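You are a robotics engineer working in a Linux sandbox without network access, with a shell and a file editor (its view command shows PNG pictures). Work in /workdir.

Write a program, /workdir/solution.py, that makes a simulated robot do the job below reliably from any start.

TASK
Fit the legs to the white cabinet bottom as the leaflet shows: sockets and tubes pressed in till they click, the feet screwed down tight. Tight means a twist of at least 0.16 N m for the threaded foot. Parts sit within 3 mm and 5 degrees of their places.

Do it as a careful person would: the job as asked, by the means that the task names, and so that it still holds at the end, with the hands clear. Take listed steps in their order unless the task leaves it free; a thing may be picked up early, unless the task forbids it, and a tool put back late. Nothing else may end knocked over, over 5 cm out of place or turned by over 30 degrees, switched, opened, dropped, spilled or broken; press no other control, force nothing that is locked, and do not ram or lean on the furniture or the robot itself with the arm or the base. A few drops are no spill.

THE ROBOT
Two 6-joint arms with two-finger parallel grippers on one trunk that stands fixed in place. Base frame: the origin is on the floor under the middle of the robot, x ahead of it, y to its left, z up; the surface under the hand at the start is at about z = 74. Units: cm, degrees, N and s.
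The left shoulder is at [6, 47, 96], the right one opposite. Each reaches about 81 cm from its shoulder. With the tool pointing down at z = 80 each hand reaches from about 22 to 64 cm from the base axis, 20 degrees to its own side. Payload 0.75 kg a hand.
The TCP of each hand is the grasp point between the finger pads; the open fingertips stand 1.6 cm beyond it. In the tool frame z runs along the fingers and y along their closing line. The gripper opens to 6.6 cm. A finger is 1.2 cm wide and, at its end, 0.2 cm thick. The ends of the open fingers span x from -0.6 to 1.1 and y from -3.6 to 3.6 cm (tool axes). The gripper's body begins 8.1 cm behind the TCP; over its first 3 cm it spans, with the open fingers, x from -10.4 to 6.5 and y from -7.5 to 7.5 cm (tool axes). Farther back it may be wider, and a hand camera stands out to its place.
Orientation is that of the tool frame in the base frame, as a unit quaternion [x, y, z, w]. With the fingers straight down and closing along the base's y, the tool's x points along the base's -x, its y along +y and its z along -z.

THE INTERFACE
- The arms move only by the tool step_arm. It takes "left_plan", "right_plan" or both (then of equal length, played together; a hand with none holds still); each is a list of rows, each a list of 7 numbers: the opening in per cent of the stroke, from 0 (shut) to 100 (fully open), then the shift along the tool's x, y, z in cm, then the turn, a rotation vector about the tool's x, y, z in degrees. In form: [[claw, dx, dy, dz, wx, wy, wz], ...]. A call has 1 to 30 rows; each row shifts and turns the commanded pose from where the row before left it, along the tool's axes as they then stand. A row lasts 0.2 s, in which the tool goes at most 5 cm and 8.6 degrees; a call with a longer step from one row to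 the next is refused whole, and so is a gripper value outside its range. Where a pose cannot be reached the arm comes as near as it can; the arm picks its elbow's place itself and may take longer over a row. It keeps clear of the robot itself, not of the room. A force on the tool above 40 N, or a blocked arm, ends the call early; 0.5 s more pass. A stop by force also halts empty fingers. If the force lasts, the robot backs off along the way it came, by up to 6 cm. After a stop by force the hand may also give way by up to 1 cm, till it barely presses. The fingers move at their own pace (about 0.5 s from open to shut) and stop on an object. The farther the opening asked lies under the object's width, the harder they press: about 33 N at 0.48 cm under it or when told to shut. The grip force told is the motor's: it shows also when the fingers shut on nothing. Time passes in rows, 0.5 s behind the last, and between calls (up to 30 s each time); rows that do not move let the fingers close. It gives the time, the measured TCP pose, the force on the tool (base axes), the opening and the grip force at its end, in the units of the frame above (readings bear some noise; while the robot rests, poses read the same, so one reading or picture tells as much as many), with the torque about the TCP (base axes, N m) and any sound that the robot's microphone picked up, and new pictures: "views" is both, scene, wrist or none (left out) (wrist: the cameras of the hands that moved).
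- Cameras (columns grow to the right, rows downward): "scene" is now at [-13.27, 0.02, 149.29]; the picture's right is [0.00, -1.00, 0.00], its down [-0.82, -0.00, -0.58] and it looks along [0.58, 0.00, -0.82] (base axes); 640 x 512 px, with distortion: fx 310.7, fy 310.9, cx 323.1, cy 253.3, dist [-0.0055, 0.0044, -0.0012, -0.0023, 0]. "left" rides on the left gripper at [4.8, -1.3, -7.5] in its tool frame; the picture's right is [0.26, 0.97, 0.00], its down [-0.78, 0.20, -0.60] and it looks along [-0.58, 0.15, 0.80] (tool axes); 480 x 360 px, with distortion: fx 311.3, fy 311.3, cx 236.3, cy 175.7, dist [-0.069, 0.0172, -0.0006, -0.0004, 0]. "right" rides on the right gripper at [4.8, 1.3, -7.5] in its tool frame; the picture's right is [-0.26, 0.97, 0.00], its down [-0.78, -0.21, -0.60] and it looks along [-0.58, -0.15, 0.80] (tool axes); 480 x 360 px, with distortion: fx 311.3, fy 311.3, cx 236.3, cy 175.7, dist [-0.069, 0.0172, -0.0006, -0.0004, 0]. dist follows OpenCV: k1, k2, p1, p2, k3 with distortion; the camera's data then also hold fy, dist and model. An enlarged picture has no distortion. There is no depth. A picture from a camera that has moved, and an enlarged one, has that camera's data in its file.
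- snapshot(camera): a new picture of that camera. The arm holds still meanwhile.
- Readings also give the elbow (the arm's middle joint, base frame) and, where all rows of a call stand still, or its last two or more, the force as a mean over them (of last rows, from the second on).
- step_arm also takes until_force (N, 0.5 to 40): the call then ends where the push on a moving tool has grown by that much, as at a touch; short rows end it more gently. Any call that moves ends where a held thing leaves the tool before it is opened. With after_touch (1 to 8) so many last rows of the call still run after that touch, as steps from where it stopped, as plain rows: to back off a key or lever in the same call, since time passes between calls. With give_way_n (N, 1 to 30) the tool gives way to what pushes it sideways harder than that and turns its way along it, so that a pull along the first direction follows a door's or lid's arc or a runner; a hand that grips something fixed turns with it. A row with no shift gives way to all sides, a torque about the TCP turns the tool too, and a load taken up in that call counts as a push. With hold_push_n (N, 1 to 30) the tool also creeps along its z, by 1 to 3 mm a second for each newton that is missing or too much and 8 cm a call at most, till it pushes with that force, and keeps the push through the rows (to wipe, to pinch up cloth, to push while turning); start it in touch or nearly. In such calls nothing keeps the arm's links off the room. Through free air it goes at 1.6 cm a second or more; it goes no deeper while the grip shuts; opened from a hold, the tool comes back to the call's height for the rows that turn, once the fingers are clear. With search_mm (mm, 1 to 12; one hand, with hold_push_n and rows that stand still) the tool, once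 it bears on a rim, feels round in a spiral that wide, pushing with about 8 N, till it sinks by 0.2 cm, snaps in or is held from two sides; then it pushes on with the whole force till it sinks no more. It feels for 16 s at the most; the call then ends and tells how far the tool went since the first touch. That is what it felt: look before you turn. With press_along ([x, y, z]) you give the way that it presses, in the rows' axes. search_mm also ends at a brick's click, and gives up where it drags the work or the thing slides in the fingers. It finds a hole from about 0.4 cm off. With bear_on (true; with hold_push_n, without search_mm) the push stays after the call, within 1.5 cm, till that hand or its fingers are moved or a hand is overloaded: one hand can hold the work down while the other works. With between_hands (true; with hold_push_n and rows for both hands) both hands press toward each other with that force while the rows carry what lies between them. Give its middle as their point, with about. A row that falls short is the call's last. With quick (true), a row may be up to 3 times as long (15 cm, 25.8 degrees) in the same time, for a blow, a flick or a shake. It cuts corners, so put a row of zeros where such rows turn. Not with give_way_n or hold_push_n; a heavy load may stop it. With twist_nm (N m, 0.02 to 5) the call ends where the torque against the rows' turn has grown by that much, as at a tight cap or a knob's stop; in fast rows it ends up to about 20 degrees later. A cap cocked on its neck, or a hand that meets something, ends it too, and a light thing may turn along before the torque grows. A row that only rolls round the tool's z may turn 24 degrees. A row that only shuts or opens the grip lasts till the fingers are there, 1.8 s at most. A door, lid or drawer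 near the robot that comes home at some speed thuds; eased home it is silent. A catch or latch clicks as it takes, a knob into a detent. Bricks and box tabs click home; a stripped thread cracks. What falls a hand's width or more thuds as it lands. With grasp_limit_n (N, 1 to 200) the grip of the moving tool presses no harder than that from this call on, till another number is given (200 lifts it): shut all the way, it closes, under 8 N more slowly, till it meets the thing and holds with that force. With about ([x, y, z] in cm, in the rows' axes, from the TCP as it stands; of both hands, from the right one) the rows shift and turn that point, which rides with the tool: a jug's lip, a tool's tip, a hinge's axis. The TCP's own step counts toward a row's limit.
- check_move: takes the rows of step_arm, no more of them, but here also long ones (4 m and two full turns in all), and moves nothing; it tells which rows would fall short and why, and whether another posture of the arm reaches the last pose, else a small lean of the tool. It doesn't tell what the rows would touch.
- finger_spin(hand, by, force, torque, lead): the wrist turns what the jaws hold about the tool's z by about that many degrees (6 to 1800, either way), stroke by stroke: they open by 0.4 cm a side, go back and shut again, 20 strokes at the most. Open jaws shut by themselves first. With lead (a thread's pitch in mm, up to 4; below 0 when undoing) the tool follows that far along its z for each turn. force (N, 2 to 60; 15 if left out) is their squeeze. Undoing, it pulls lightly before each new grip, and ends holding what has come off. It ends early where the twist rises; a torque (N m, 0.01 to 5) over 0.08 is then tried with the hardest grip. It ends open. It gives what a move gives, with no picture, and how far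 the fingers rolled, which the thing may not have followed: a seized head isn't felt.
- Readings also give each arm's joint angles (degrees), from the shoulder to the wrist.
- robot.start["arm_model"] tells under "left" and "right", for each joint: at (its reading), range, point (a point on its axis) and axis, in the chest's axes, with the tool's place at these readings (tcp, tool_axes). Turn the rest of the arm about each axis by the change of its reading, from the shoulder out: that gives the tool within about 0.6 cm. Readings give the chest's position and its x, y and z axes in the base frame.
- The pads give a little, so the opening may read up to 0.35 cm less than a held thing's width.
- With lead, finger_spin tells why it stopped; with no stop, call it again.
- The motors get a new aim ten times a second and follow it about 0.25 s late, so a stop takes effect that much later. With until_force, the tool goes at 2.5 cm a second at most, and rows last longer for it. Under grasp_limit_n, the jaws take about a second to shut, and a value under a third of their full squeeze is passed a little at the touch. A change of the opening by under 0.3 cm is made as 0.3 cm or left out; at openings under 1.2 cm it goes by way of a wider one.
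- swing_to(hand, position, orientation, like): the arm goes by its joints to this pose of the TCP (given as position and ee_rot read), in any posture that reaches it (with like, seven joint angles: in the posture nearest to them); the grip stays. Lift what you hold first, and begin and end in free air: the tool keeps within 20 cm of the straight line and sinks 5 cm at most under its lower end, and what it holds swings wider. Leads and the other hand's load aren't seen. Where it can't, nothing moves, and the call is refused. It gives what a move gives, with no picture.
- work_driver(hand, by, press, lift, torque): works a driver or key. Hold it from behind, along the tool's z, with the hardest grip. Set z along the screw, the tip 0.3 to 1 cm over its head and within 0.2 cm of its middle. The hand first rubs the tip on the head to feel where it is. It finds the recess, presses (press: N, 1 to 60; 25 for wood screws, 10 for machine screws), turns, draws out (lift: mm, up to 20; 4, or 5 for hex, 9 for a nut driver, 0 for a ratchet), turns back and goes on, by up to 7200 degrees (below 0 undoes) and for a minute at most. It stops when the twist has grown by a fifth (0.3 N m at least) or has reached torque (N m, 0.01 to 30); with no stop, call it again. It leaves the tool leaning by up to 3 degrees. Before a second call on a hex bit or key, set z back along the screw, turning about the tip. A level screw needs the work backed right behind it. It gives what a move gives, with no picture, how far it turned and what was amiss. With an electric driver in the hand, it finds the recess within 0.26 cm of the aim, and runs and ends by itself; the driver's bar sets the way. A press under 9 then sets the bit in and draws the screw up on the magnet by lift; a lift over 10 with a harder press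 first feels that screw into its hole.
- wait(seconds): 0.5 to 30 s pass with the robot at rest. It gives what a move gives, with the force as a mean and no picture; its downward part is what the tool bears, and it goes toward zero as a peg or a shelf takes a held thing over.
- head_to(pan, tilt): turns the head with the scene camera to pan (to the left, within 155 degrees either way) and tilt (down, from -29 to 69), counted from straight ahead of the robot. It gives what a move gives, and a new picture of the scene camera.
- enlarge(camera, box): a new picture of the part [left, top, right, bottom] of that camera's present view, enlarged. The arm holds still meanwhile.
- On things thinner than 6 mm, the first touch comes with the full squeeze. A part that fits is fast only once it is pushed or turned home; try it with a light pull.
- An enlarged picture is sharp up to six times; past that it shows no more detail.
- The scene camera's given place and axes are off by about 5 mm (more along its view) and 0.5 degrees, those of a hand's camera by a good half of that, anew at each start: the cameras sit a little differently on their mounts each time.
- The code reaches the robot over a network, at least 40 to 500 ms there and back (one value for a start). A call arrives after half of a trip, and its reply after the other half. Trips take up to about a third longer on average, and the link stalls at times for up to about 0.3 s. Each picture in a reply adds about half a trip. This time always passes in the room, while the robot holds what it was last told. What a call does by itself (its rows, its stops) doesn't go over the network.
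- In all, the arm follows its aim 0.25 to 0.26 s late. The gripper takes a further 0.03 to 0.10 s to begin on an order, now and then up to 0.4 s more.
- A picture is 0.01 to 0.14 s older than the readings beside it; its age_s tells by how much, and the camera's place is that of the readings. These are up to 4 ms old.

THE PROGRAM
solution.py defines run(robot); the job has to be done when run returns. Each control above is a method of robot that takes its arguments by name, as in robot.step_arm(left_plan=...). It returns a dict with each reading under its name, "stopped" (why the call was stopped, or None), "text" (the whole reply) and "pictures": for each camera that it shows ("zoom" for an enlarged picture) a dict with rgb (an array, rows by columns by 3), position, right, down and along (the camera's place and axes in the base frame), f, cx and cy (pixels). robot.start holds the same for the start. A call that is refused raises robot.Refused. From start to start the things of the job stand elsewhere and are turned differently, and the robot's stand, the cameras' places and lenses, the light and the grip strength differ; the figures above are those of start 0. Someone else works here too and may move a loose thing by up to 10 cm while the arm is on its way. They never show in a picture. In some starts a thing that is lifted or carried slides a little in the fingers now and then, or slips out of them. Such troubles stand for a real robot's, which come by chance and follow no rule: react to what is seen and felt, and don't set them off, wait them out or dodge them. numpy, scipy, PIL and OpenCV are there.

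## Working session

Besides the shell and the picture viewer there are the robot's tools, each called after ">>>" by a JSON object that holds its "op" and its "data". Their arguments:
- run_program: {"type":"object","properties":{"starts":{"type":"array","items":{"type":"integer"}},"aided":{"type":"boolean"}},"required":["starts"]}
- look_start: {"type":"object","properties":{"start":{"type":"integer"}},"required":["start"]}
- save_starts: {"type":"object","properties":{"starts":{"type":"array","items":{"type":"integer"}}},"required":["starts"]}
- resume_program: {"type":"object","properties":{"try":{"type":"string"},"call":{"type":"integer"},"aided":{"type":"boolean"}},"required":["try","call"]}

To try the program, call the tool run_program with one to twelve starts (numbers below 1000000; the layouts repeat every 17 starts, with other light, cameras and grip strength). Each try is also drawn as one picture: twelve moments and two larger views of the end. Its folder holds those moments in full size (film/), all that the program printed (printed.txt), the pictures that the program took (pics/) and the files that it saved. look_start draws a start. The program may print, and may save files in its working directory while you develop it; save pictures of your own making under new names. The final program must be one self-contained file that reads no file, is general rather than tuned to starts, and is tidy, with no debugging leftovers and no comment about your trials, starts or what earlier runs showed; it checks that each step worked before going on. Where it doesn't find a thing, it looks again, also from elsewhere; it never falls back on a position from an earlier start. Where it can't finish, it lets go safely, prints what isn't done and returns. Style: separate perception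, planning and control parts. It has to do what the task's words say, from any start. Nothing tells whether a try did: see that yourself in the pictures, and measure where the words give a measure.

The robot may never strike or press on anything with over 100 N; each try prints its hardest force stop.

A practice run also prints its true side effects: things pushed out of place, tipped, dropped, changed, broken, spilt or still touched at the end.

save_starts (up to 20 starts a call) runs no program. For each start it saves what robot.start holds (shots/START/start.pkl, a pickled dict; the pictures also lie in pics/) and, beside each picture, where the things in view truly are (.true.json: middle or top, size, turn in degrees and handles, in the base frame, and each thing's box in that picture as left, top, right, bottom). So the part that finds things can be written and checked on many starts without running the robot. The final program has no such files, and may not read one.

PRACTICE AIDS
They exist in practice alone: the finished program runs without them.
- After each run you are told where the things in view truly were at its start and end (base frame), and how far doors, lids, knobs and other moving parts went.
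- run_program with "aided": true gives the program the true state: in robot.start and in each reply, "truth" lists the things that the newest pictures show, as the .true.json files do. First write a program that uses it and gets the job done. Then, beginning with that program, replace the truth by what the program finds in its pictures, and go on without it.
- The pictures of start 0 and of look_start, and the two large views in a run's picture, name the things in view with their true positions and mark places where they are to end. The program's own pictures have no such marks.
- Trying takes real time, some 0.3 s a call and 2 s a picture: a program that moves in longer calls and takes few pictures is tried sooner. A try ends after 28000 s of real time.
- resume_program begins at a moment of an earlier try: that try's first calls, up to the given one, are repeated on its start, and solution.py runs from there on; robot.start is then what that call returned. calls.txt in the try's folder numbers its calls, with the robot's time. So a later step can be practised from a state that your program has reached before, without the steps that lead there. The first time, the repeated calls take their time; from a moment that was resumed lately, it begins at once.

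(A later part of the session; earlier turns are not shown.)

```bash
cd /workdir && ls && wc -l src/* && cat src/00_base.py src/10_shape.py src/15_things.py src/17_hand.py
```

```text
V.pkl
an1.py
an2.py
build.py
cal1.pkl
cal1.py
cal2.py
cals.pkl
dev.py
devlog.py
dims.py
dims2.py
exp
exphead.py
fr1.py
kin.py
lay.py
lay2.py
mont.py
o1.txt
o2.txt
old
pics
runs
shots
solution.py
src
st1.py
st2.py
start0
t.py
t2.py
v
  154 src/00_base.py
  118 src/10_shape.py
  164 src/15_things.py
   46 src/17_hand.py
  187 src/20_fit.py
   41 src/30_calib.py
  154 src/35_scene.py
  115 src/36_parts.py
   82 src/38_wrist.py
  266 src/40_plan.py
  115 src/50_arm.py
 1442 total
import itertools
from dataclasses import dataclass, field
from functools import cache, cached_property

import cv2
import numpy as np
from scipy.ndimage import gaussian_filter1d
from scipy.optimize import least_squares
from scipy.spatial import ConvexHull
from scipy.spatial.transform import Rotation

# ======================================================================================
# Geometry
# ======================================================================================

UP = np.array([0.0, 0.0, 1.0])


def unit(v):
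    v = np.asarray(v, float)
    return v / np.maximum(np.linalg.norm(v, axis=-1, keepdims=True), 1e-12)


def pose(R=None, p=None):
    T = np.eye(4)
    if R is not None:
        T[:3, :3] = R
    if p is not None:
        T[:3, 3] = p
    return T


def shift(x, y=None, z=None):
    return pose(p=x if y is None else (x, y, z))


def turn(axis, degrees):
    """Rotation(s) about the x, y or z axis as 4 x 4 matrices."""
    a = np.radians(np.asarray(degrees, float))
    i, j = {"x": (1, 2), "y": (2, 0), "z": (0, 1)}[axis]
    T = np.broadcast_to(np.eye(4), a.shape + (4, 4)).copy()
    T[..., i, i] = T[..., j, j] = np.cos(a)
    T[..., j, i], T[..., i, j] = np.sin(a), -np.sin(a)
    return T


def inverse(T):
    out = np.zeros_like(T)
    out[..., :3, :3] = np.swapaxes(T[..., :3, :3], -1, -2)
    out[..., :3, 3] = -np.einsum("...ij,...j->...i", out[..., :3, :3], T[..., :3, 3])
    out[..., 3, 3] = 1
    return out


def apply(T, points):
    points = np.asarray(points, float)
    if T.ndim == 2:
        return points @ T[:3, :3].T + T[:3, 3]
    return points @ np.swapaxes(T[..., :3, :3], -1, -2) + T[..., None, :3, 3]


def spin(rotvec):
    """Rotation matrix of a rotation vector in degrees."""
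    return cv2.Rodrigues(np.radians(np.asarray(rotvec, float)))[0]


def rotvec_of(R):
    return Rotation.from_matrix(R[..., :3, :3]).as_rotvec(degrees=True)


def nudge(T, d):
    """T shifted by d[:3] and turned about its own origin by d[3:], both in the outer axes."""
    return pose(spin(d[3:6]) @ T[:3, :3], T[:3, 3] + d[:3])


def offset(A, B):
    """The nudge that takes A to B."""
    return np.r_[B[:3, 3] - A[:3, 3], rotvec_of(B[:3, :3] @ A[:3, :3].T)]


def angle(a, b):
    return np.degrees(np.arccos(np.clip(np.sum(unit(a) * unit(b), axis=-1), -1, 1)))


def wrap(degrees, period=360.0):
    return (degrees + period / 2) % period - period / 2


def heading(v):
    return np.degrees(np.arctan2(v[..., 1], v[..., 0]))


def length(v):
    return np.linalg.norm(v, axis=-1)


class Kinematics:
    """Closed-form kinematics of one arm, with the link sizes that the robot reports."""

    def __init__(self, model, chest):
        six = [0, 1, 3, 4, 5, 6]
        points, at = np.array(model["point"])[six], np.array(model["at"])[six]
        self.side = float(np.sign(model["axis"][0][2]))
        self.shoulder = points[1] + chest
        self.upper = length(points[2] - points[1])
        self.fore = length(points[4] - points[2])
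        self.hand = length(np.array(model["tcp"]) - points[4])
        upper = points[2] - points[1]
        outward = upper[0] * np.cos(np.radians(at[0])) + upper[1] * np.sin(np.radians(self.side * at[0]))
        self.crook = np.degrees(np.arctan2(outward, upper[2])) - at[1]
        self.low, self.high = np.array(model["range"])[six].T

    def frames(self, q):
        """Frames after each joint, and last the tool's."""
        q = np.moveaxis(np.asarray(q, float), -1, 0)
        waist = shift(self.shoulder) @ turn("z", self.side * q[0])
        upper = waist @ turn("y", q[1] + self.crook)
        fore = upper @ shift(0, 0, self.upper) @ turn("y", q[2] - self.crook)
        roll = fore @ turn("z", self.side * q[3])
        wrist = roll @ shift(0, 0, self.fore) @ turn("y", q[4])
        hand = wrist @ turn("z", self.side * q[5])
        return waist, upper, fore, roll, wrist, hand, hand @ shift(0, 0, self.hand)

    def tool(self, q):
        return self.frames(q)[-1]

    def axes(self, q):
        frames = self.frames(q)
        signs = (self.side, 1, 1, self.side, 1, self.side)
        axes = np.array([s * F[:3, k] for F, k, s in zip(frames, (2, 1, 1, 2, 1, 2), signs)])
        return axes, np.array([F[:3, 3] for F in frames[:6]]), frames

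    def jacobian(self, q, point=None):
        """Shift (cm) of the point and turn (radians) of the tool for a radian of each joint."""
        axes, origins, frames = self.axes(q)
        point = frames[-1][:3, 3] if point is None else point
        return np.vstack([np.cross(axes, point - origins).T, axes.T])

    def joints(self, T):
        """Elbow-up joint angles for tool poses; not a number where they are out of reach."""
        wrist = T[..., :3, 3] - self.hand * T[..., :3, 2] - self.shoulder
        out, span = length(wrist[..., :2]), length(wrist)
        with np.errstate(invalid="ignore"):
            bend = np.arccos((span ** 2 - self.upper ** 2 - self.fore ** 2) / (2 * self.upper * self.fore))
        lean = np.arctan2(out, wrist[..., 2]) - np.arctan2(self.fore * np.sin(bend),
                                                           self.upper + self.fore * np.cos(bend))
        yaw = heading(wrist)
        M = inverse(turn("z", yaw) @ turn("y", np.degrees(lean + bend))) @ T
        q = [self.side * yaw, np.degrees(lean) - self.crook, np.degrees(bend) + self.crook,
             self.side * np.degrees(np.arctan2(M[..., 1, 2], M[..., 0, 2])),
             np.degrees(np.arccos(np.clip(M[..., 2, 2], -1, 1))),
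             self.side * np.degrees(np.arctan2(M[..., 2, 1], -M[..., 2, 0]))]
        return np.stack(q, axis=-1)


# ======================================================================================
# Shapes
# ======================================================================================


class Round:
    """An upright cylinder, bored from above down to `floor` if `bore` is given."""

    def __init__(self, radius, low, high, bore=0.0, floor=0.0, at=(0.0, 0.0)):
        self.radius, self.low, self.high, self.bore, self.floor = radius, low, high, bore, floor
        self.at = np.array(at, float)

    def _span(self, start, way, radius, low, high):
        p, d = start[:, :2] - self.at, way[:, :2]
        a, b = np.sum(d * d, 1) + 1e-12, np.sum(p * d, 1)
        root = np.sqrt(np.maximum(b * b - a * (np.sum(p * p, 1) - radius ** 2), 0))
        rise = np.where(np.abs(way[:, 2]) < 1e-9, 1e-9, way[:, 2])
        t0, t1 = (low - start[:, 2]) / rise, (high - start[:, 2]) / rise
        return (np.maximum(np.maximum((-b - root) / a, np.minimum(t0, t1)), 0),
                np.minimum(np.minimum((-b + root) / a, np.maximum(t0, t1)), 1))

    def blocks(self, start, way, grow):
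        enter, leave = self._span(start, way, self.radius + grow, self.low - grow, self.high + grow)
        inside = leave - enter
        if self.bore:
            a, b = self._span(start, way, self.bore - grow, self.floor + grow, self.high + 1)
            inside = inside - np.maximum(np.minimum(leave, b) - np.maximum(enter, a), 0)
        return inside > 1e-7

    def distance(self, points):
        out = length(points[..., :2] - self.at) - self.radius
        along = np.abs(points[..., 2] - (self.low + self.high) / 2) - (self.high - self.low) / 2
        return np.hypot(np.maximum(out, 0), np.maximum(along, 0)) + np.minimum(np.maximum(out, along), 0)

    def corners(self):
        a = np.linspace(0, 2 * np.pi, 24, endpoint=False)
        ring = self.at + self.radius * np.c_[np.cos(a), np.sin(a)]
        return np.vstack([np.c_[ring, np.full(24, z)] for z in (self.low, self.high)])


class Block:
    """The convex hull of some points."""

    def __init__(self, points):
        self.points = np.array(points, float)
        self.planes = np.unique(ConvexHull(self.points).equations.round(5) + 0.0, axis=0)

    @classmethod
    def box(cls, xs, ys, zs):
        return cls(list(itertools.product(xs, ys, zs)))

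    def blocks(self, start, way, grow):
        outside = start @ self.planes[:, :3].T + self.planes[:, 3] - grow
        rate = way @ self.planes[:, :3].T
        t = -outside / np.where(np.abs(rate) < 1e-9, 1e-9, rate)
        return np.where(rate > -1e-9, t, 1).min(1).clip(max=1) > np.where(rate <= -1e-9, t, 0).max(1)

    def distance(self, points):
        return (points @ self.planes[:, :3].T + self.planes[:, 3]).max(-1)

    def corners(self):
        return self.points


class Shape:
    """A thing's solids, and the edges by which it is recognised, in its own frame.

    lines: pairs of points; rings: (x, y, z, radius); walls, whose outline shows: (x, y, radius, low, high).
    """

    def __init__(self, solids, lines=(), rings=(), walls=()):
        self.solids, self.lines, self.rings, self.walls = solids, list(lines), list(rings), list(walls)
        self.corners = np.vstack([s.corners() for s in solids])

    def hides(self, points, eye, grow=-0.02):
        hidden = np.zeros(len(points), bool)
        for solid in self.solids:
            hidden |= solid.blocks(points, eye - points, grow)
        return hidden

    def distance(self, points):
        return np.min([s.distance(points) for s in self.solids], axis=0)

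    def edges(self, eye, step):
        """Points on the edges that can be seen from the eye, and the edges' directions there."""
        lines = list(self.lines)
        for x, y, radius, low, high in self.walls:
            to_eye = eye[:2] - (x, y)
            if length(to_eye) > 1.2 * radius:
                a = np.arctan2(to_eye[1], to_eye[0]) + np.array([1, -1]) * np.arccos(radius / length(to_eye))
                lines += [((u, v, low), (u, v, high)) for u, v in (x, y) + radius * np.c_[np.cos(a), np.sin(a)]]
        points, ways = [], []
        for a, b in np.array(lines, float).reshape(-1, 2, 3):
            n = max(int(length(b - a) / step), 1)
            points.append(a + (np.arange(n)[:, None] + 0.5) / n * (b - a))
            ways.append(np.tile(unit(b - a), (n, 1)))
        for x, y, z, radius in self.rings:
            a = np.linspace(0, 2 * np.pi, max(int(2 * np.pi * radius / step), 14), endpoint=False)
            points.append(np.c_[x + radius * np.cos(a), y + radius * np.sin(a), np.full(len(a), z)])
            ways.append(np.c_[-np.sin(a), np.cos(a), np.zeros(len(a))])
        points, ways = np.vstack(points), np.vstack(ways)
        seen = ~self.hides(points, eye) & (length(np.cross(ways, unit(points - eye))) > 0.3)
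        return points[seen], ways[seen]


def outline(x, y, z):
    corners = [(x, y, z), (-x, y, z), (-x, -y, z), (x, -y, z)]
    return list(zip(corners, corners[1:] + corners[:1]))


def slab(x, y, thickness, holes):
    """A drilled board; its frame lies in the middle of its top face."""
    uprights = [((u, v, 0), (u, v, -thickness)) for u in (x, -x) for v in (y, -y)]
    return Shape([Block.box((-x, x), (-y, y), (-thickness, 0))],
                 outline(x, y, 0) + outline(x, y, -thickness) + uprights,
                 [(u, v, 0, radius) for u, v, radius in holes])

# ======================================================================================
# The things of the job (cm)
# ======================================================================================

TABLE = 74.0
PANEL_THICKNESS, BOARD_THICKNESS = 1.8, 2.7
SITES = [(x, y) for x in (-9.0, 9.0) for y in (-7.8, 7.8)]
PEG_SPREAD = 2.6

PANEL = slab(14, 12, PANEL_THICKNESS, [(x + s * PEG_SPREAD, y, 0.49) for x, y in SITES for s in (-1, 1)])
BOARD = slab(10, 13, BOARD_THICKNESS, [])


def socket_shape():
    lines = outline(3.32, 2.12, 0.5)
    lines += [((-3.32, y, z), (3.32, y, z)) for y in (-2.3, 2.3) for z in (0.18, 0.32)]
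    lines += [((x, -2.12, z), (x, 2.12, z)) for x in (-3.5, 3.5) for z in (0.18, 0.32)]
    lines += [((s * 2.1, y, 1.5), (s * 3.32, y, 0.5)) for s in (-1, 1) for y in (-0.1, 0.1)]
    plate = Block([(s * x, t * y, z) for s in (-1, 1) for t in (-1, 1)
                   for x, y, z in ((3.32, 2.12, 0), (3.5, 2.3, 0.18), (3.5, 2.3, 0.32), (3.32, 2.12, 0.5))])
    ribs = [Block([(s * x, y, z) for y in (-0.1, 0.1) for x, z in ((2.0, 0.5), (2.0, 1.55), (3.32, 0.5))])
            for s in (-1, 1)]
    pegs = [Round(0.45, -1.2, 0, at=(s * PEG_SPREAD, 0)) for s in (-1, 1)]
    return Shape([Round(2.1, 0.5, 2.7, 1.87, 0.5), plate] + ribs + pegs, lines,
                 [(0, 0, 2.7, 2.1), (0, 0, 2.7, 1.87), (0, 0, 0.5, 2.1)],
                 [(0, 0, 2.1, 0.5, 2.7)] + [(s * PEG_SPREAD, 0, 0.45, -1.1, 0) for s in (-1, 1)])


def tube_shape():
    return Shape([Round(1.71, 0.2, 8, 1.45, 0.4), Round(1.46, 0, 0.2), Round(1.9, 2.5, 2.71)], [],
                 [(0, 0, z, r) for z, r in ((8, 1.71), (8, 1.45), (2.71, 1.9), (2.5, 1.9), (0.2, 1.71), (0, 1.46))],
                 [(0, 0, 1.71, 0.2, 2.5), (0, 0, 1.71, 2.71, 8)])


def foot_shape():
    return Shape([Round(2.42, 0, 1.33), Round(2.3, 0, 1.45), Round(1.2, -1.6, 0)], [],
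                 [(0, 0, z, r) for z, r in ((1.45, 2.3), (1.33, 2.42), (0, 2.42), (-1.6, 1.2))],
                 [(0, 0, 2.42, 0, 1.33), (0, 0, 1.2, -1.6, 0)])


@dataclass(eq=False)
class Kind:
    """A kind of part. Its z is its axis, pointing up when it is fitted; its first solid is where it is held."""
    name: str
    shape: Shape
    tones: tuple        # its least and greatest brightness, as against the table's
    rests: list         # the ways it can lie, as turns about its x and its y
    holds: tuple        # heights on its axis at which it can be pinched
    seat: float         # its height over the panel when fitted
    sunk: float         # how deep its origin stands in its hole in a board
    entry: float        # its height over its seat as it begins to go in
    play: float         # its height over its seat when it lies in its place but is not yet fast
    lying: float        # its tilt when it lies on its side
    slant: float        # the most that the hand may lean while putting it in
    round: bool = True

    @property
    def width(self):
        return 2 * self.shape.solids[0].radius

    @cached_property
    def middle(self):
        return (self.shape.corners.min(0) + self.shape.corners.max(0)) / 2

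    @cached_property
    def inner(self):
        """Points spread through the part."""
        corners = self.shape.corners
        points = np.random.default_rng(0).uniform(corners.min(0), corners.max(0), (600, 3))
        return points[self.shape.distance(points) < 0][:70]

    @cached_property
    def attitudes(self):
        """Its ways of lying, at every heading."""
        found = []
        for about_x, about_y in self.rests:
            span = 360 if about_x % 180 or about_y else 15 if self.round else 180
            found += [turn("z", yaw) @ turn("x", about_x) @ turn("y", about_y) for yaw in range(0, span, 15)]
        return found

    def at(self, middle, attitude):
        return Thing(self.shape, shift(middle) @ pose(attitude[:3, :3]) @ shift(-self.middle), self)


SOCKET = Kind("socket", socket_shape(), (0.0, 0.7),
              [(0, 0), (0, 15), (15, 0), (31, 0), (60, 0), (94, 0), (180, 0), (0, 70), (0, 118)],
              (1.8, 2.5), seat=0.0, sunk=0.0, entry=1.2, play=0.2, lying=94, slant=36, round=False)
TUBE = Kind("tube", tube_shape(), (0.2, 2.0), [(0, 0), (88, 0), (180, 0)],
            (6.3, 7.2), seat=0.5, sunk=1.8, entry=2.2, play=0.1, lying=88, slant=52)
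FOOT = Kind("foot", foot_shape(), (0.0, 1.3), [(0, 0), (22, 0), (51, 0), (90, 0), (180, 0)],
            (0.85, 1.25), seat=8.5, sunk=0.0, entry=1.6, play=1.2, lying=51, slant=48)
KINDS = (SOCKET, TUBE, FOOT)


@dataclass(eq=False)
class Thing:
    shape: Shape
    pose: np.ndarray
    kind: Kind = None

    @property
    def middle(self):
        return apply(self.pose, self.kind.middle) if self.kind else self.pose[:3, 3]

    @property
    def corners(self):
        return apply(self.pose, self.shape.corners)

    @property
    def tilt(self):
        return angle(self.pose[:3, 2], UP)

    def moved(self, d):
        """The thing nudged about its middle."""
        about = shift(self.middle)
        return Thing(self.shape, nudge(about, d) @ inverse(about) @ self.pose, self.kind)

    def covers(self, point, margin=0.0):
        """Whether the point lies over this slab."""
        return np.all(np.abs(apply(inverse(self.pose), point)[..., :2]) < self.shape.corners.max(0)[:2] + margin, -1)

    def distance(self, points):
        return self.shape.distance(apply(inverse(self.pose), points))


def part(kind, T):
    return Thing(kind.shape, T, kind)


@dataclass
class Table:
    edges: list

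    def inside(self, points):
        """How far these points lie inside the table's edges."""
        return np.min([limit - points @ normal for normal, limit in self.edges], axis=0)


@dataclass
class World:
    """What is known of the table. `legs` holds, for each site on the panel, the parts that are fast there."""
    table: Table
    leaflet: list
    panel: Thing
    boards: list
    home: np.ndarray
    parts: list = field(default_factory=list)
    legs: dict = field(default_factory=lambda: {site: [] for site in SITES})

    @property
    def slabs(self):
        return [self.panel] + self.boards

    def seat(self, site, kind, panel=None):
        return (self.panel.pose if panel is None else panel) @ shift(*site, kind.seat)

    def fitted(self):
        return [part(kind, self.seat(site, kind)) for site, kinds in self.legs.items() for kind in kinds]

    def things(self, but=None):
        return self.slabs + self.leaflet + self.fitted() + [p for p in self.parts if p is not but]

    def open_sites(self, kind):
        return [site for site, kinds in self.legs.items() if len(kinds) == KINDS.index(kind)]
# ======================================================================================
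# The hand (tool frame, cm)
# ======================================================================================

STROKE = 6.6
PINCH = np.array([0.2, 0.0, 0.7])       # where a part's axis is held between the pads

# A finger's sections: z, least and greatest x, and how far its two faces lie outside the gap.
FINGER = np.array([(1.55, -0.35, 0.85, 0.0, 0.18), (-1.0, -1.25, 1.35, 0.05, 1.33), (-3.5, -2.15, 1.9, 0.45, 2.45),
                   (-4.8, -2.7, 2.8, 0.6, 2.8), (-7.0, -2.7, 2.8, 0.6, 2.8)])

# Balls that hold the rail, the camera, the motor's housing and the wrist, with room to spare: x, y, z, radius.
BODY = np.array([(x, y, -8.7, 2.3) for x in (-2.0, 1.4) for y in (-6.2, -3, 0, 3, 6.2)]
                + [(4.9, y, -8.1, 2.1) for y in (-1.3, 1.3)] + [(3.5, 0, -11, 3.2)]
                + [(x, 0, z, 3.2) for x in (-5.5, -9.0) for z in (-11.2, -13)]
                + [(0, 0, z, 4.8) for z in (-13, -16.5, -20)])


def finger_points(gap, side, heights):
    sections = np.array([np.interp(heights, FINGER[::-1, 0], column[::-1]) for column in FINGER.T]).T
    return np.array([(x, side * (gap / 2 + y), z) for z, low, high, inner, outer in sections
                     for x in (low, (low + high) / 2, high) for y in (inner, outer)])


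def fingers(gap, tool):
    return [Thing(Shape([Block(finger_points(gap, side, FINGER[:, 0]))]), tool) for side in (-1, 1)]


def hand_balls(gap):
    points = np.vstack([finger_points(gap, side, (1.55, 0.9, 0.2, -0.7, -1.9, -3.3, -4.8, -6.5)) for side in (-1, 1)])
    return np.vstack([np.c_[points, np.zeros(len(points))], BODY])


def room(poses, balls, things, floor=TABLE):
    """For each pose, the least distance (up to 3 cm) of the balls that ride on it from the table and the things."""
    points = apply(poses, balls[:, :3])
    radii = np.broadcast_to(balls[:, 3], points.shape[:-1])
    gaps = points[..., 2] - floor - radii
    for thing in things:
        corners = thing.corners
        near = points[..., 2] - radii < corners[:, 2].max() + 3
        middle, half = (corners.max(0) + corners.min(0)) / 2, np.ptp(corners, axis=0) / 2
        near[near] = np.all(np.abs(points[near] - middle) < half + radii[near][:, None] + 3, -1)
        if near.any():
            gaps[near] = np.minimum(gaps[near], thing.distance(points[near]) - radii[near])
    return gaps.min(-1).clip(max=3)
```

```bash
cd /workdir && cat src/20_fit.py src/30_calib.py src/38_wrist.py
```

```text
# ======================================================================================
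# Perception: pictures, and shapes fitted to their edges
# ======================================================================================


EDGE_CONTRAST = 0.03


class Picture:
    """A picture without distortion, and the pose of its camera."""

    def __init__(self, rgb, focal, centre, camera):
        self.rgb = rgb.astype(np.float32)
        self.focal, self.centre, self.camera = np.array(focal, float), np.array(centre, float), camera
        self.size = np.array(rgb.shape[1::-1])
        self._edge_maps = {}

    @classmethod
    def of(cls, raw):
        focal, centre = (raw["f"], raw.get("fy", raw["f"])), (raw["cx"], raw["cy"])
        rgb = np.ascontiguousarray(raw["rgb"], dtype=np.uint8)
        if raw.get("dist") is not None:
            K = np.array([[focal[0], 0, centre[0]], [0, focal[1], centre[1]], [0, 0, 1.0]])
            maps = cv2.initUndistortRectifyMap(K, np.array(raw["dist"], float), None, K, rgb.shape[1::-1], cv2.CV_32F)
            rgb = cv2.remap(rgb, *maps, cv2.INTER_CUBIC, borderMode=cv2.BORDER_REPLICATE)
        axes = np.array([raw["right"], raw["down"], raw["along"]], float).T
        return cls(rgb, focal, centre, pose(Rotation.from_matrix(axes).as_matrix(), raw["position"]))

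    @property
    def eye(self):
        return self.camera[:3, 3]

    def project(self, points):
        """The pixels of points in the room."""
        return self.pixels(apply(inverse(self.camera), points))

    def ground(self, pixels, z):
        """The points at height z that these pixels show."""
        ways = self.rays(pixels) @ self.camera[:3, :3].T
        return self.eye + ways * (z - self.eye[2]) / ways[..., 2:]

    def silhouette(self, things):
        mask = np.zeros(self.rgb.shape[:2], np.uint8)
        for thing in things:
            for solid in thing.shape.solids:
                hull = cv2.convexHull(np.round(8 * self.project(apply(thing.pose, solid.corners()))).astype(np.int32))
                cv2.fillConvexPoly(mask, hull, 1, shift=3)
        return mask.astype(bool)

    def pixels(self, points):
        return points[..., :2] / np.maximum(points[..., 2:], 0.5) * self.focal + self.centre

    def rays(self, pixels):
        flat = (np.asarray(pixels, float) - self.centre) / self.focal
        return np.concatenate([flat, np.ones(flat.shape[:-1] + (1,))], -1)

    def inside(self, pixels, margin=3):
        return np.all((pixels >= margin) & (pixels < self.size - margin), axis=-1)

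    def colours(self, pixels):
        return cv2.remap(self.rgb, pixels.astype(np.float32), None, cv2.INTER_LINEAR,
                         borderMode=cv2.BORDER_REPLICATE)

    def crossings(self, pixels, normals, reach, keep=4):
        """Offsets and strengths (0 to 1) of the clearest edges along each normal."""
        s = np.arange(-np.ceil(reach) - 3, np.ceil(reach) + 3.1, 0.5)
        across = pixels[:, None] + s[:, None] * normals[:, None]
        along = normals[:, None, ::-1] * (1, -1)
        profile = sum(self.colours(across + k * along) for k in (-2, -1, 0, 1, 2)) / 5
        slope = np.sqrt(np.mean((2 * gaussian_filter1d(profile, 1.6, axis=1, order=1)) ** 2, -1))
        contrast = slope / (profile.mean(-1) + 30) / EDGE_CONTRAST
        before, here, after = slope[:, :-2], slope[:, 1:-1], slope[:, 2:]
        peak = (here > before) & (here >= after) & (np.abs(s[1:-1]) <= reach)
        strength = np.where(peak, (contrast ** 2 / (1 + contrast ** 2))[:, 1:-1], 0)
        place = s[1:-1] + (0.25 * (after - before) / np.maximum(2 * here - before - after, 1e-6)).clip(-0.5, 0.5)
        best = np.argsort(-strength, axis=1)[:, :keep]
        return np.take_along_axis(place, best, 1), np.take_along_axis(strength, best, 1)

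    def edge_maps(self, spread):
        """For each of eight directions, how near (on the scale of `spread` pixels) such an edge is."""
        if spread not in self._edge_maps:
            smooth = cv2.GaussianBlur(self.rgb, (0, 0), 1.1)
            gx, gy = (cv2.Sobel(smooth, cv2.CV_32F, a, 1 - a, scale=0.125) for a in (1, 0))
            xx, yy, xy = (gx * gx).mean(-1), (gy * gy).mean(-1), (gx * gy).mean(-1)
            contrast = (xx + yy) / ((smooth.mean(-1) + 30) * EDGE_CONTRAST) ** 2
            direction = np.arctan2(2 * xy, xx - yy) / 2
            disc = cv2.getStructuringElement(cv2.MORPH_ELLIPSE, (2 * (spread // 2) + 1,) * 2)
            maps = [contrast / (1 + contrast) * np.cos(direction - k * np.pi / 8) ** 12 for k in range(8)]
            self._edge_maps[spread] = np.array([cv2.GaussianBlur(cv2.dilate(m.astype(np.float32), disc), (0, 0),
                                                                 spread / 3) for m in maps])
        return self._edge_maps[spread]


def direction_index(vectors, turned=0):
    """Which of a picture's eight edge maps belongs to these normals."""
    return np.round((heading(vectors) + turned) / 22.5).astype(int) % 8


@dataclass
class Sight:
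    """A shape in a picture. `place` gives its pose in the camera's frame for the unknowns of a fit;
    `screens` are other shapes, with their poses in the camera's frame, that may stand in the way."""
    picture: Picture
    shape: Shape
    place: object
    screens: list = field(default_factory=list)
    spacing: float = 5.0

    def samples(self, x):
        """Edge points (own frame) that should show, with their pixels and their normals in the picture."""
        T = self.place(x)
        eye = inverse(T)[:3, 3]
        points, ways = self.shape.edges(eye, self.spacing * length(eye) / self.picture.focal[0])
        seen = apply(T, points)
        keep = (seen[:, 2] > 2) & self.picture.inside(self.picture.pixels(seen))
        for shape, S in self.screens:
            to_screen = inverse(S)
            keep[keep] = ~shape.hides(apply(to_screen, seen[keep]), to_screen[:3, 3], 0.06)
        points, ways = points[keep], ways[keep]
        pixels = self.picture.pixels(apply(T, points))
        along = unit(self.picture.pixels(apply(T, points + 0.01 * ways)) - pixels)
        return points, pixels, along[:, ::-1] * (1, -1)

    def linearise(self, x, reach):
        points, pixels, normals = self.samples(x)
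        if len(points) < 3:
            return np.zeros((0, len(x))), np.zeros((0, 4)), np.zeros((0, 4))
        moved = [self.picture.pixels(apply(self.place(x + 1e-3 * e), points)) for e in np.eye(len(x))]
        slopes = np.sum((np.array(moved) - pixels) * normals, -1).T / 1e-3
        return (slopes,) + self.picture.crossings(pixels, normals, reach)

    def support(self, x, width=1.2):
        """For each edge point that should show, how well the picture bears it out (0 to 1)."""
        _, pixels, normals = self.samples(x)
        if len(pixels) < 3:
            return np.zeros(0)
        places, strengths = self.picture.crossings(pixels, normals, 3 * width)
        return (strengths * np.exp(-0.5 * (places / width) ** 2)).max(1)

    def slide(self, x, radius, spread):
        """The shift in the picture at which the edges match best, and that match (0 to 1)."""
        _, pixels, normals = self.samples(x)
        if len(pixels) < 8:
            return np.zeros(2), 0.0
        pick = slice(None, None, 1 + len(pixels) // 300)
        pixels, normals = pixels[pick], normals[pick]
        maps = self.picture.edge_maps(spread)
        kind = direction_index(normals)
        steps = np.arange(-radius, radius + 1, max(spread // 2, 1))
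        shifts = np.stack(np.meshgrid(steps, steps), -1).reshape(-1, 2)
        at = np.round(pixels + shifts[:, None]).astype(int)
        fits = self.picture.inside(at, 0)
        at = at.clip(0, self.picture.size - 1)
        match = np.where(fits, maps[kind, at[..., 1], at[..., 0]], 0.25).mean(1)
        best = np.argmax(match - 0.03 * (length(shifts) / radius) ** 2)
        return shifts[best].astype(float), float(match[best])


@dataclass
class Fit:
    x: np.ndarray
    information: np.ndarray     # what the edges alone say, as an inverse covariance
    covariance: np.ndarray
    score: float
    count: int


def fit_edges(sights, doubt, start=None, reaches=(10, 5, 3, 2)):
    """The unknowns, expected at zero within `doubt`, that lay the shapes' edges on the pictures' edges."""
    doubt = np.asarray(doubt, float)
    prior = np.diag(doubt ** -2.0) if doubt.ndim == 1 else np.linalg.inv(doubt)
    x = np.zeros(len(prior)) if start is None else np.array(start, float)
    information = 0 * prior
    for reach in reaches:
        slopes, places, strengths = (np.vstack(a) for a in zip(*[s.linearise(x, reach) for s in sights]))
        step = np.zeros(len(x))
        for width in np.geomspace(reach / 2, max(reach / 5, 0.6), 6):
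            share = strengths * np.exp(-0.5 * ((places - (slopes @ step)[:, None]) / width) ** 2)
            share /= (share.sum(1, keepdims=True) + 0.15) * max(2.0, 2 * width) ** 2
            information = slopes.T @ (share.sum(1)[:, None] * slopes)
            step = np.linalg.solve(information + prior, slopes.T @ (share * places).sum(1) - prior @ x)
        x = x + step
    support = np.concatenate([s.support(x) for s in sights])
    return Fit(x, information, np.linalg.inv(information + prior), float(support.sum() / (len(support) + 5)),
               len(support))



class Calibration:
    """How an arm and its camera truly stand, as against what the motors tell.

    Unknowns: six joint offsets, shift and tilt of the arm's foot, shift and turn of the camera on its mount.
    """

    DOUBT = np.array([1, 0.5, 0.5, 3, 3, 3] + [0.9, 0.9, 0.4, 0.3, 0.3] + [0.35] * 6)

    def __init__(self, kinematics, mount):
        self.kin, self.told_mount = kinematics, mount
        self.x, self.views = np.zeros(len(self.DOUBT)), []

    def foot(self, x=None):
        x = self.x if x is None else x
        return shift(self.kin.shoulder + x[6:9]) @ pose(spin([x[9], x[10], 0])) @ shift(-self.kin.shoulder)

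    def mount(self, x=None):
        return nudge(self.told_mount, (self.x if x is None else x)[11:17])

    def tool(self, q, x=None):
        x = self.x if x is None else x
        return self.foot(x) @ self.kin.tool(q + x[:6])

    def camera(self, q, x=None):
        return self.tool(q, x) @ self.mount(x)

    def joints(self, T):
        return self.kin.joints(inverse(self.foot()) @ T) - self.x[:6]


    def learn(self, q, camera, information):
        """Takes in one more true pose of the camera."""
        spread = np.linalg.inv(information + 1e-3 * np.eye(6)) + np.diag([0.03] * 3 + [0.06] * 3) ** 2
        self.views.append((q, camera, np.linalg.cholesky(np.linalg.inv(spread)).T))

        def misses(x):
            return np.concatenate([w @ offset(self.camera(q, x), T) for q, T, w in self.views] + [x / self.DOUBT])

        self.x = least_squares(misses, self.x, loss="soft_l1", x_scale=self.DOUBT, max_nfev=25).x
# ======================================================================================
# Perception: the hand's camera
# ======================================================================================


def slid(picture, thing, screens, radius):
    """The thing shifted level to where its edges match best, and that match."""
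    d, match = sight_of(picture, thing, lambda x: x, screens, 9.0).slide(np.zeros(6), radius, 10)
    return thing.moved(np.r_[picture.ground(picture.project(thing.middle) + d, thing.middle[2]) - thing.middle,
                             0, 0, 0]), match


def fit_thing(picture, thing, doubt, screens, reaches=(14, 8, 5, 3, 2)):
    sight = sight_of(picture, thing, lambda x: x, screens)
    fit = fit_edges([sight], doubt, reaches=reaches)
    support = sight.support(fit.x, 1.6)
    return thing.moved(fit.x), support.sum() / (len(support) + 25)


def find_part(picture, expected, screens):
    """The part that lies about where one is expected, in whatever attitude, and how well it matches."""
    kind = expected.kind
    guesses = sorted((slid(picture, kind.at(expected.middle, attitude), [], 30) for attitude in kind.attitudes),
                     key=lambda pair: -pair[1])
    guesses = [(expected, 0.05), (slid(picture, expected, screens, 40)[0], 0.04)] + [(t, 0) for t, _ in guesses[:6]]
    fits = [(*fit_thing(picture, guess, [0.5] * 3 + [9] * 3, screens), favour) for guess, favour in guesses]
    return max(fits, key=lambda entry: entry[1] + entry[2])[:2]


def find_held(picture, expected, tool, screens):
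    """The part between the fingers, which may have slid or swung there, and how well it matches."""
    axes = np.kron(np.eye(2), tool[:3, :3])
    doubt = axes @ np.diag(np.array([0.3, 0.12, 0.3, 2.5, 6, 4]) ** 2) @ axes.T
    best = fit_thing(picture, expected, doubt, screens, (20, 12, 7, 4, 2.5))
    if best[1] < 0.6:
        pivot = tool @ shift(PINCH)
        guesses = [part(expected.kind, pivot @ shift(x, 0, z) @ turn("y", swing) @ inverse(pivot) @ expected.pose)
                   for x, z in ((0, 0), (0, 0.6), (0.4, 0), (-0.4, 0), (0, -0.5)) for swing in (0, -12, 12, -26, 26)]
        fits = [fit_thing(picture, guess, doubt, screens, (16, 9, 5, 2.5)) for guess in guesses]
        best = max([(best[0], best[1] + 0.03)] + fits, key=lambda pair: pair[1])
    return best


def find_panel(picture, things, centre, doubt, screens, search=True):
    """The shift (4 x 4) that lays the panel and the parts on it on the picture, and how well they match."""
    about, to_camera = shift(centre), inverse(picture.camera)

    def motion(x):
        return nudge(about, x) @ inverse(about)

    def sight(thing):
        others = [(s.shape, to_camera @ s.pose) for s in screens + things[1:] if s is not thing]
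        return Sight(picture, thing.shape, lambda x: to_camera @ motion(x) @ thing.pose, others)

    sights = [sight(thing) for thing in things]
    sights = [s for s in sights if len(s.samples(np.zeros(6))[0]) > 10]
    if not sights:
        return np.eye(4), 0.0
    best = fit_edges(sights, doubt, reaches=(20, 12, 7, 4, 2.5) if search else (8, 4, 2.5))
    if search and best.score < 0.6:
        starts = [(x, y, 0, 0, 0, a) for x in (-0.9, 0, 0.9) for y in (-0.9, 0, 0.9) for a in (-4, 0, 4)]
        starts.sort(key=lambda x: -np.concatenate([s.support(np.array(x), 7.0) for s in sights]).mean())
        best = max([best] + [fit_edges(sights, doubt, x, (20, 12, 7, 4, 2.5)) for x in starts[:5]],
                   key=lambda fit: fit.score)
    return motion(best.x), best.score


def camera_pose(picture, slabs, screens, doubt):
    """Where the camera truly stands, as told by the slabs in its picture: the pose and its fit."""
    to_camera = inverse(picture.camera)
    screens = [(s.shape, to_camera @ s.pose) for s in screens]
    sights = [Sight(picture, s.shape, lambda x, s=s: inverse(nudge(picture.camera, x)) @ s.pose, screens, 4.0)
              for s in slabs]
    chief = max(sights, key=lambda s: len(s.samples(np.zeros(6))[0]) * (2 if s.shape is PANEL else 1))
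    fits = []
    for roll in (0, -doubt, doubt) if doubt > 1 else (0,):
        x = np.r_[0, 0, 0, picture.camera[:3, 2] * roll]
        d = chief.slide(x, int(12 * doubt), 6)[0]
        x[3:] += 0.9 * picture.camera[:3, :3] @ np.degrees([d[1], -d[0], 0]) / picture.focal[0]
        fits.append(fit_edges(sights, [1, 1, 1, 4, 4, 4], x, reaches=(16, 10, 5, 3, 2)))
    fit = max(fits, key=lambda f: f.score)
    return nudge(picture.camera, fit.x), fit
```

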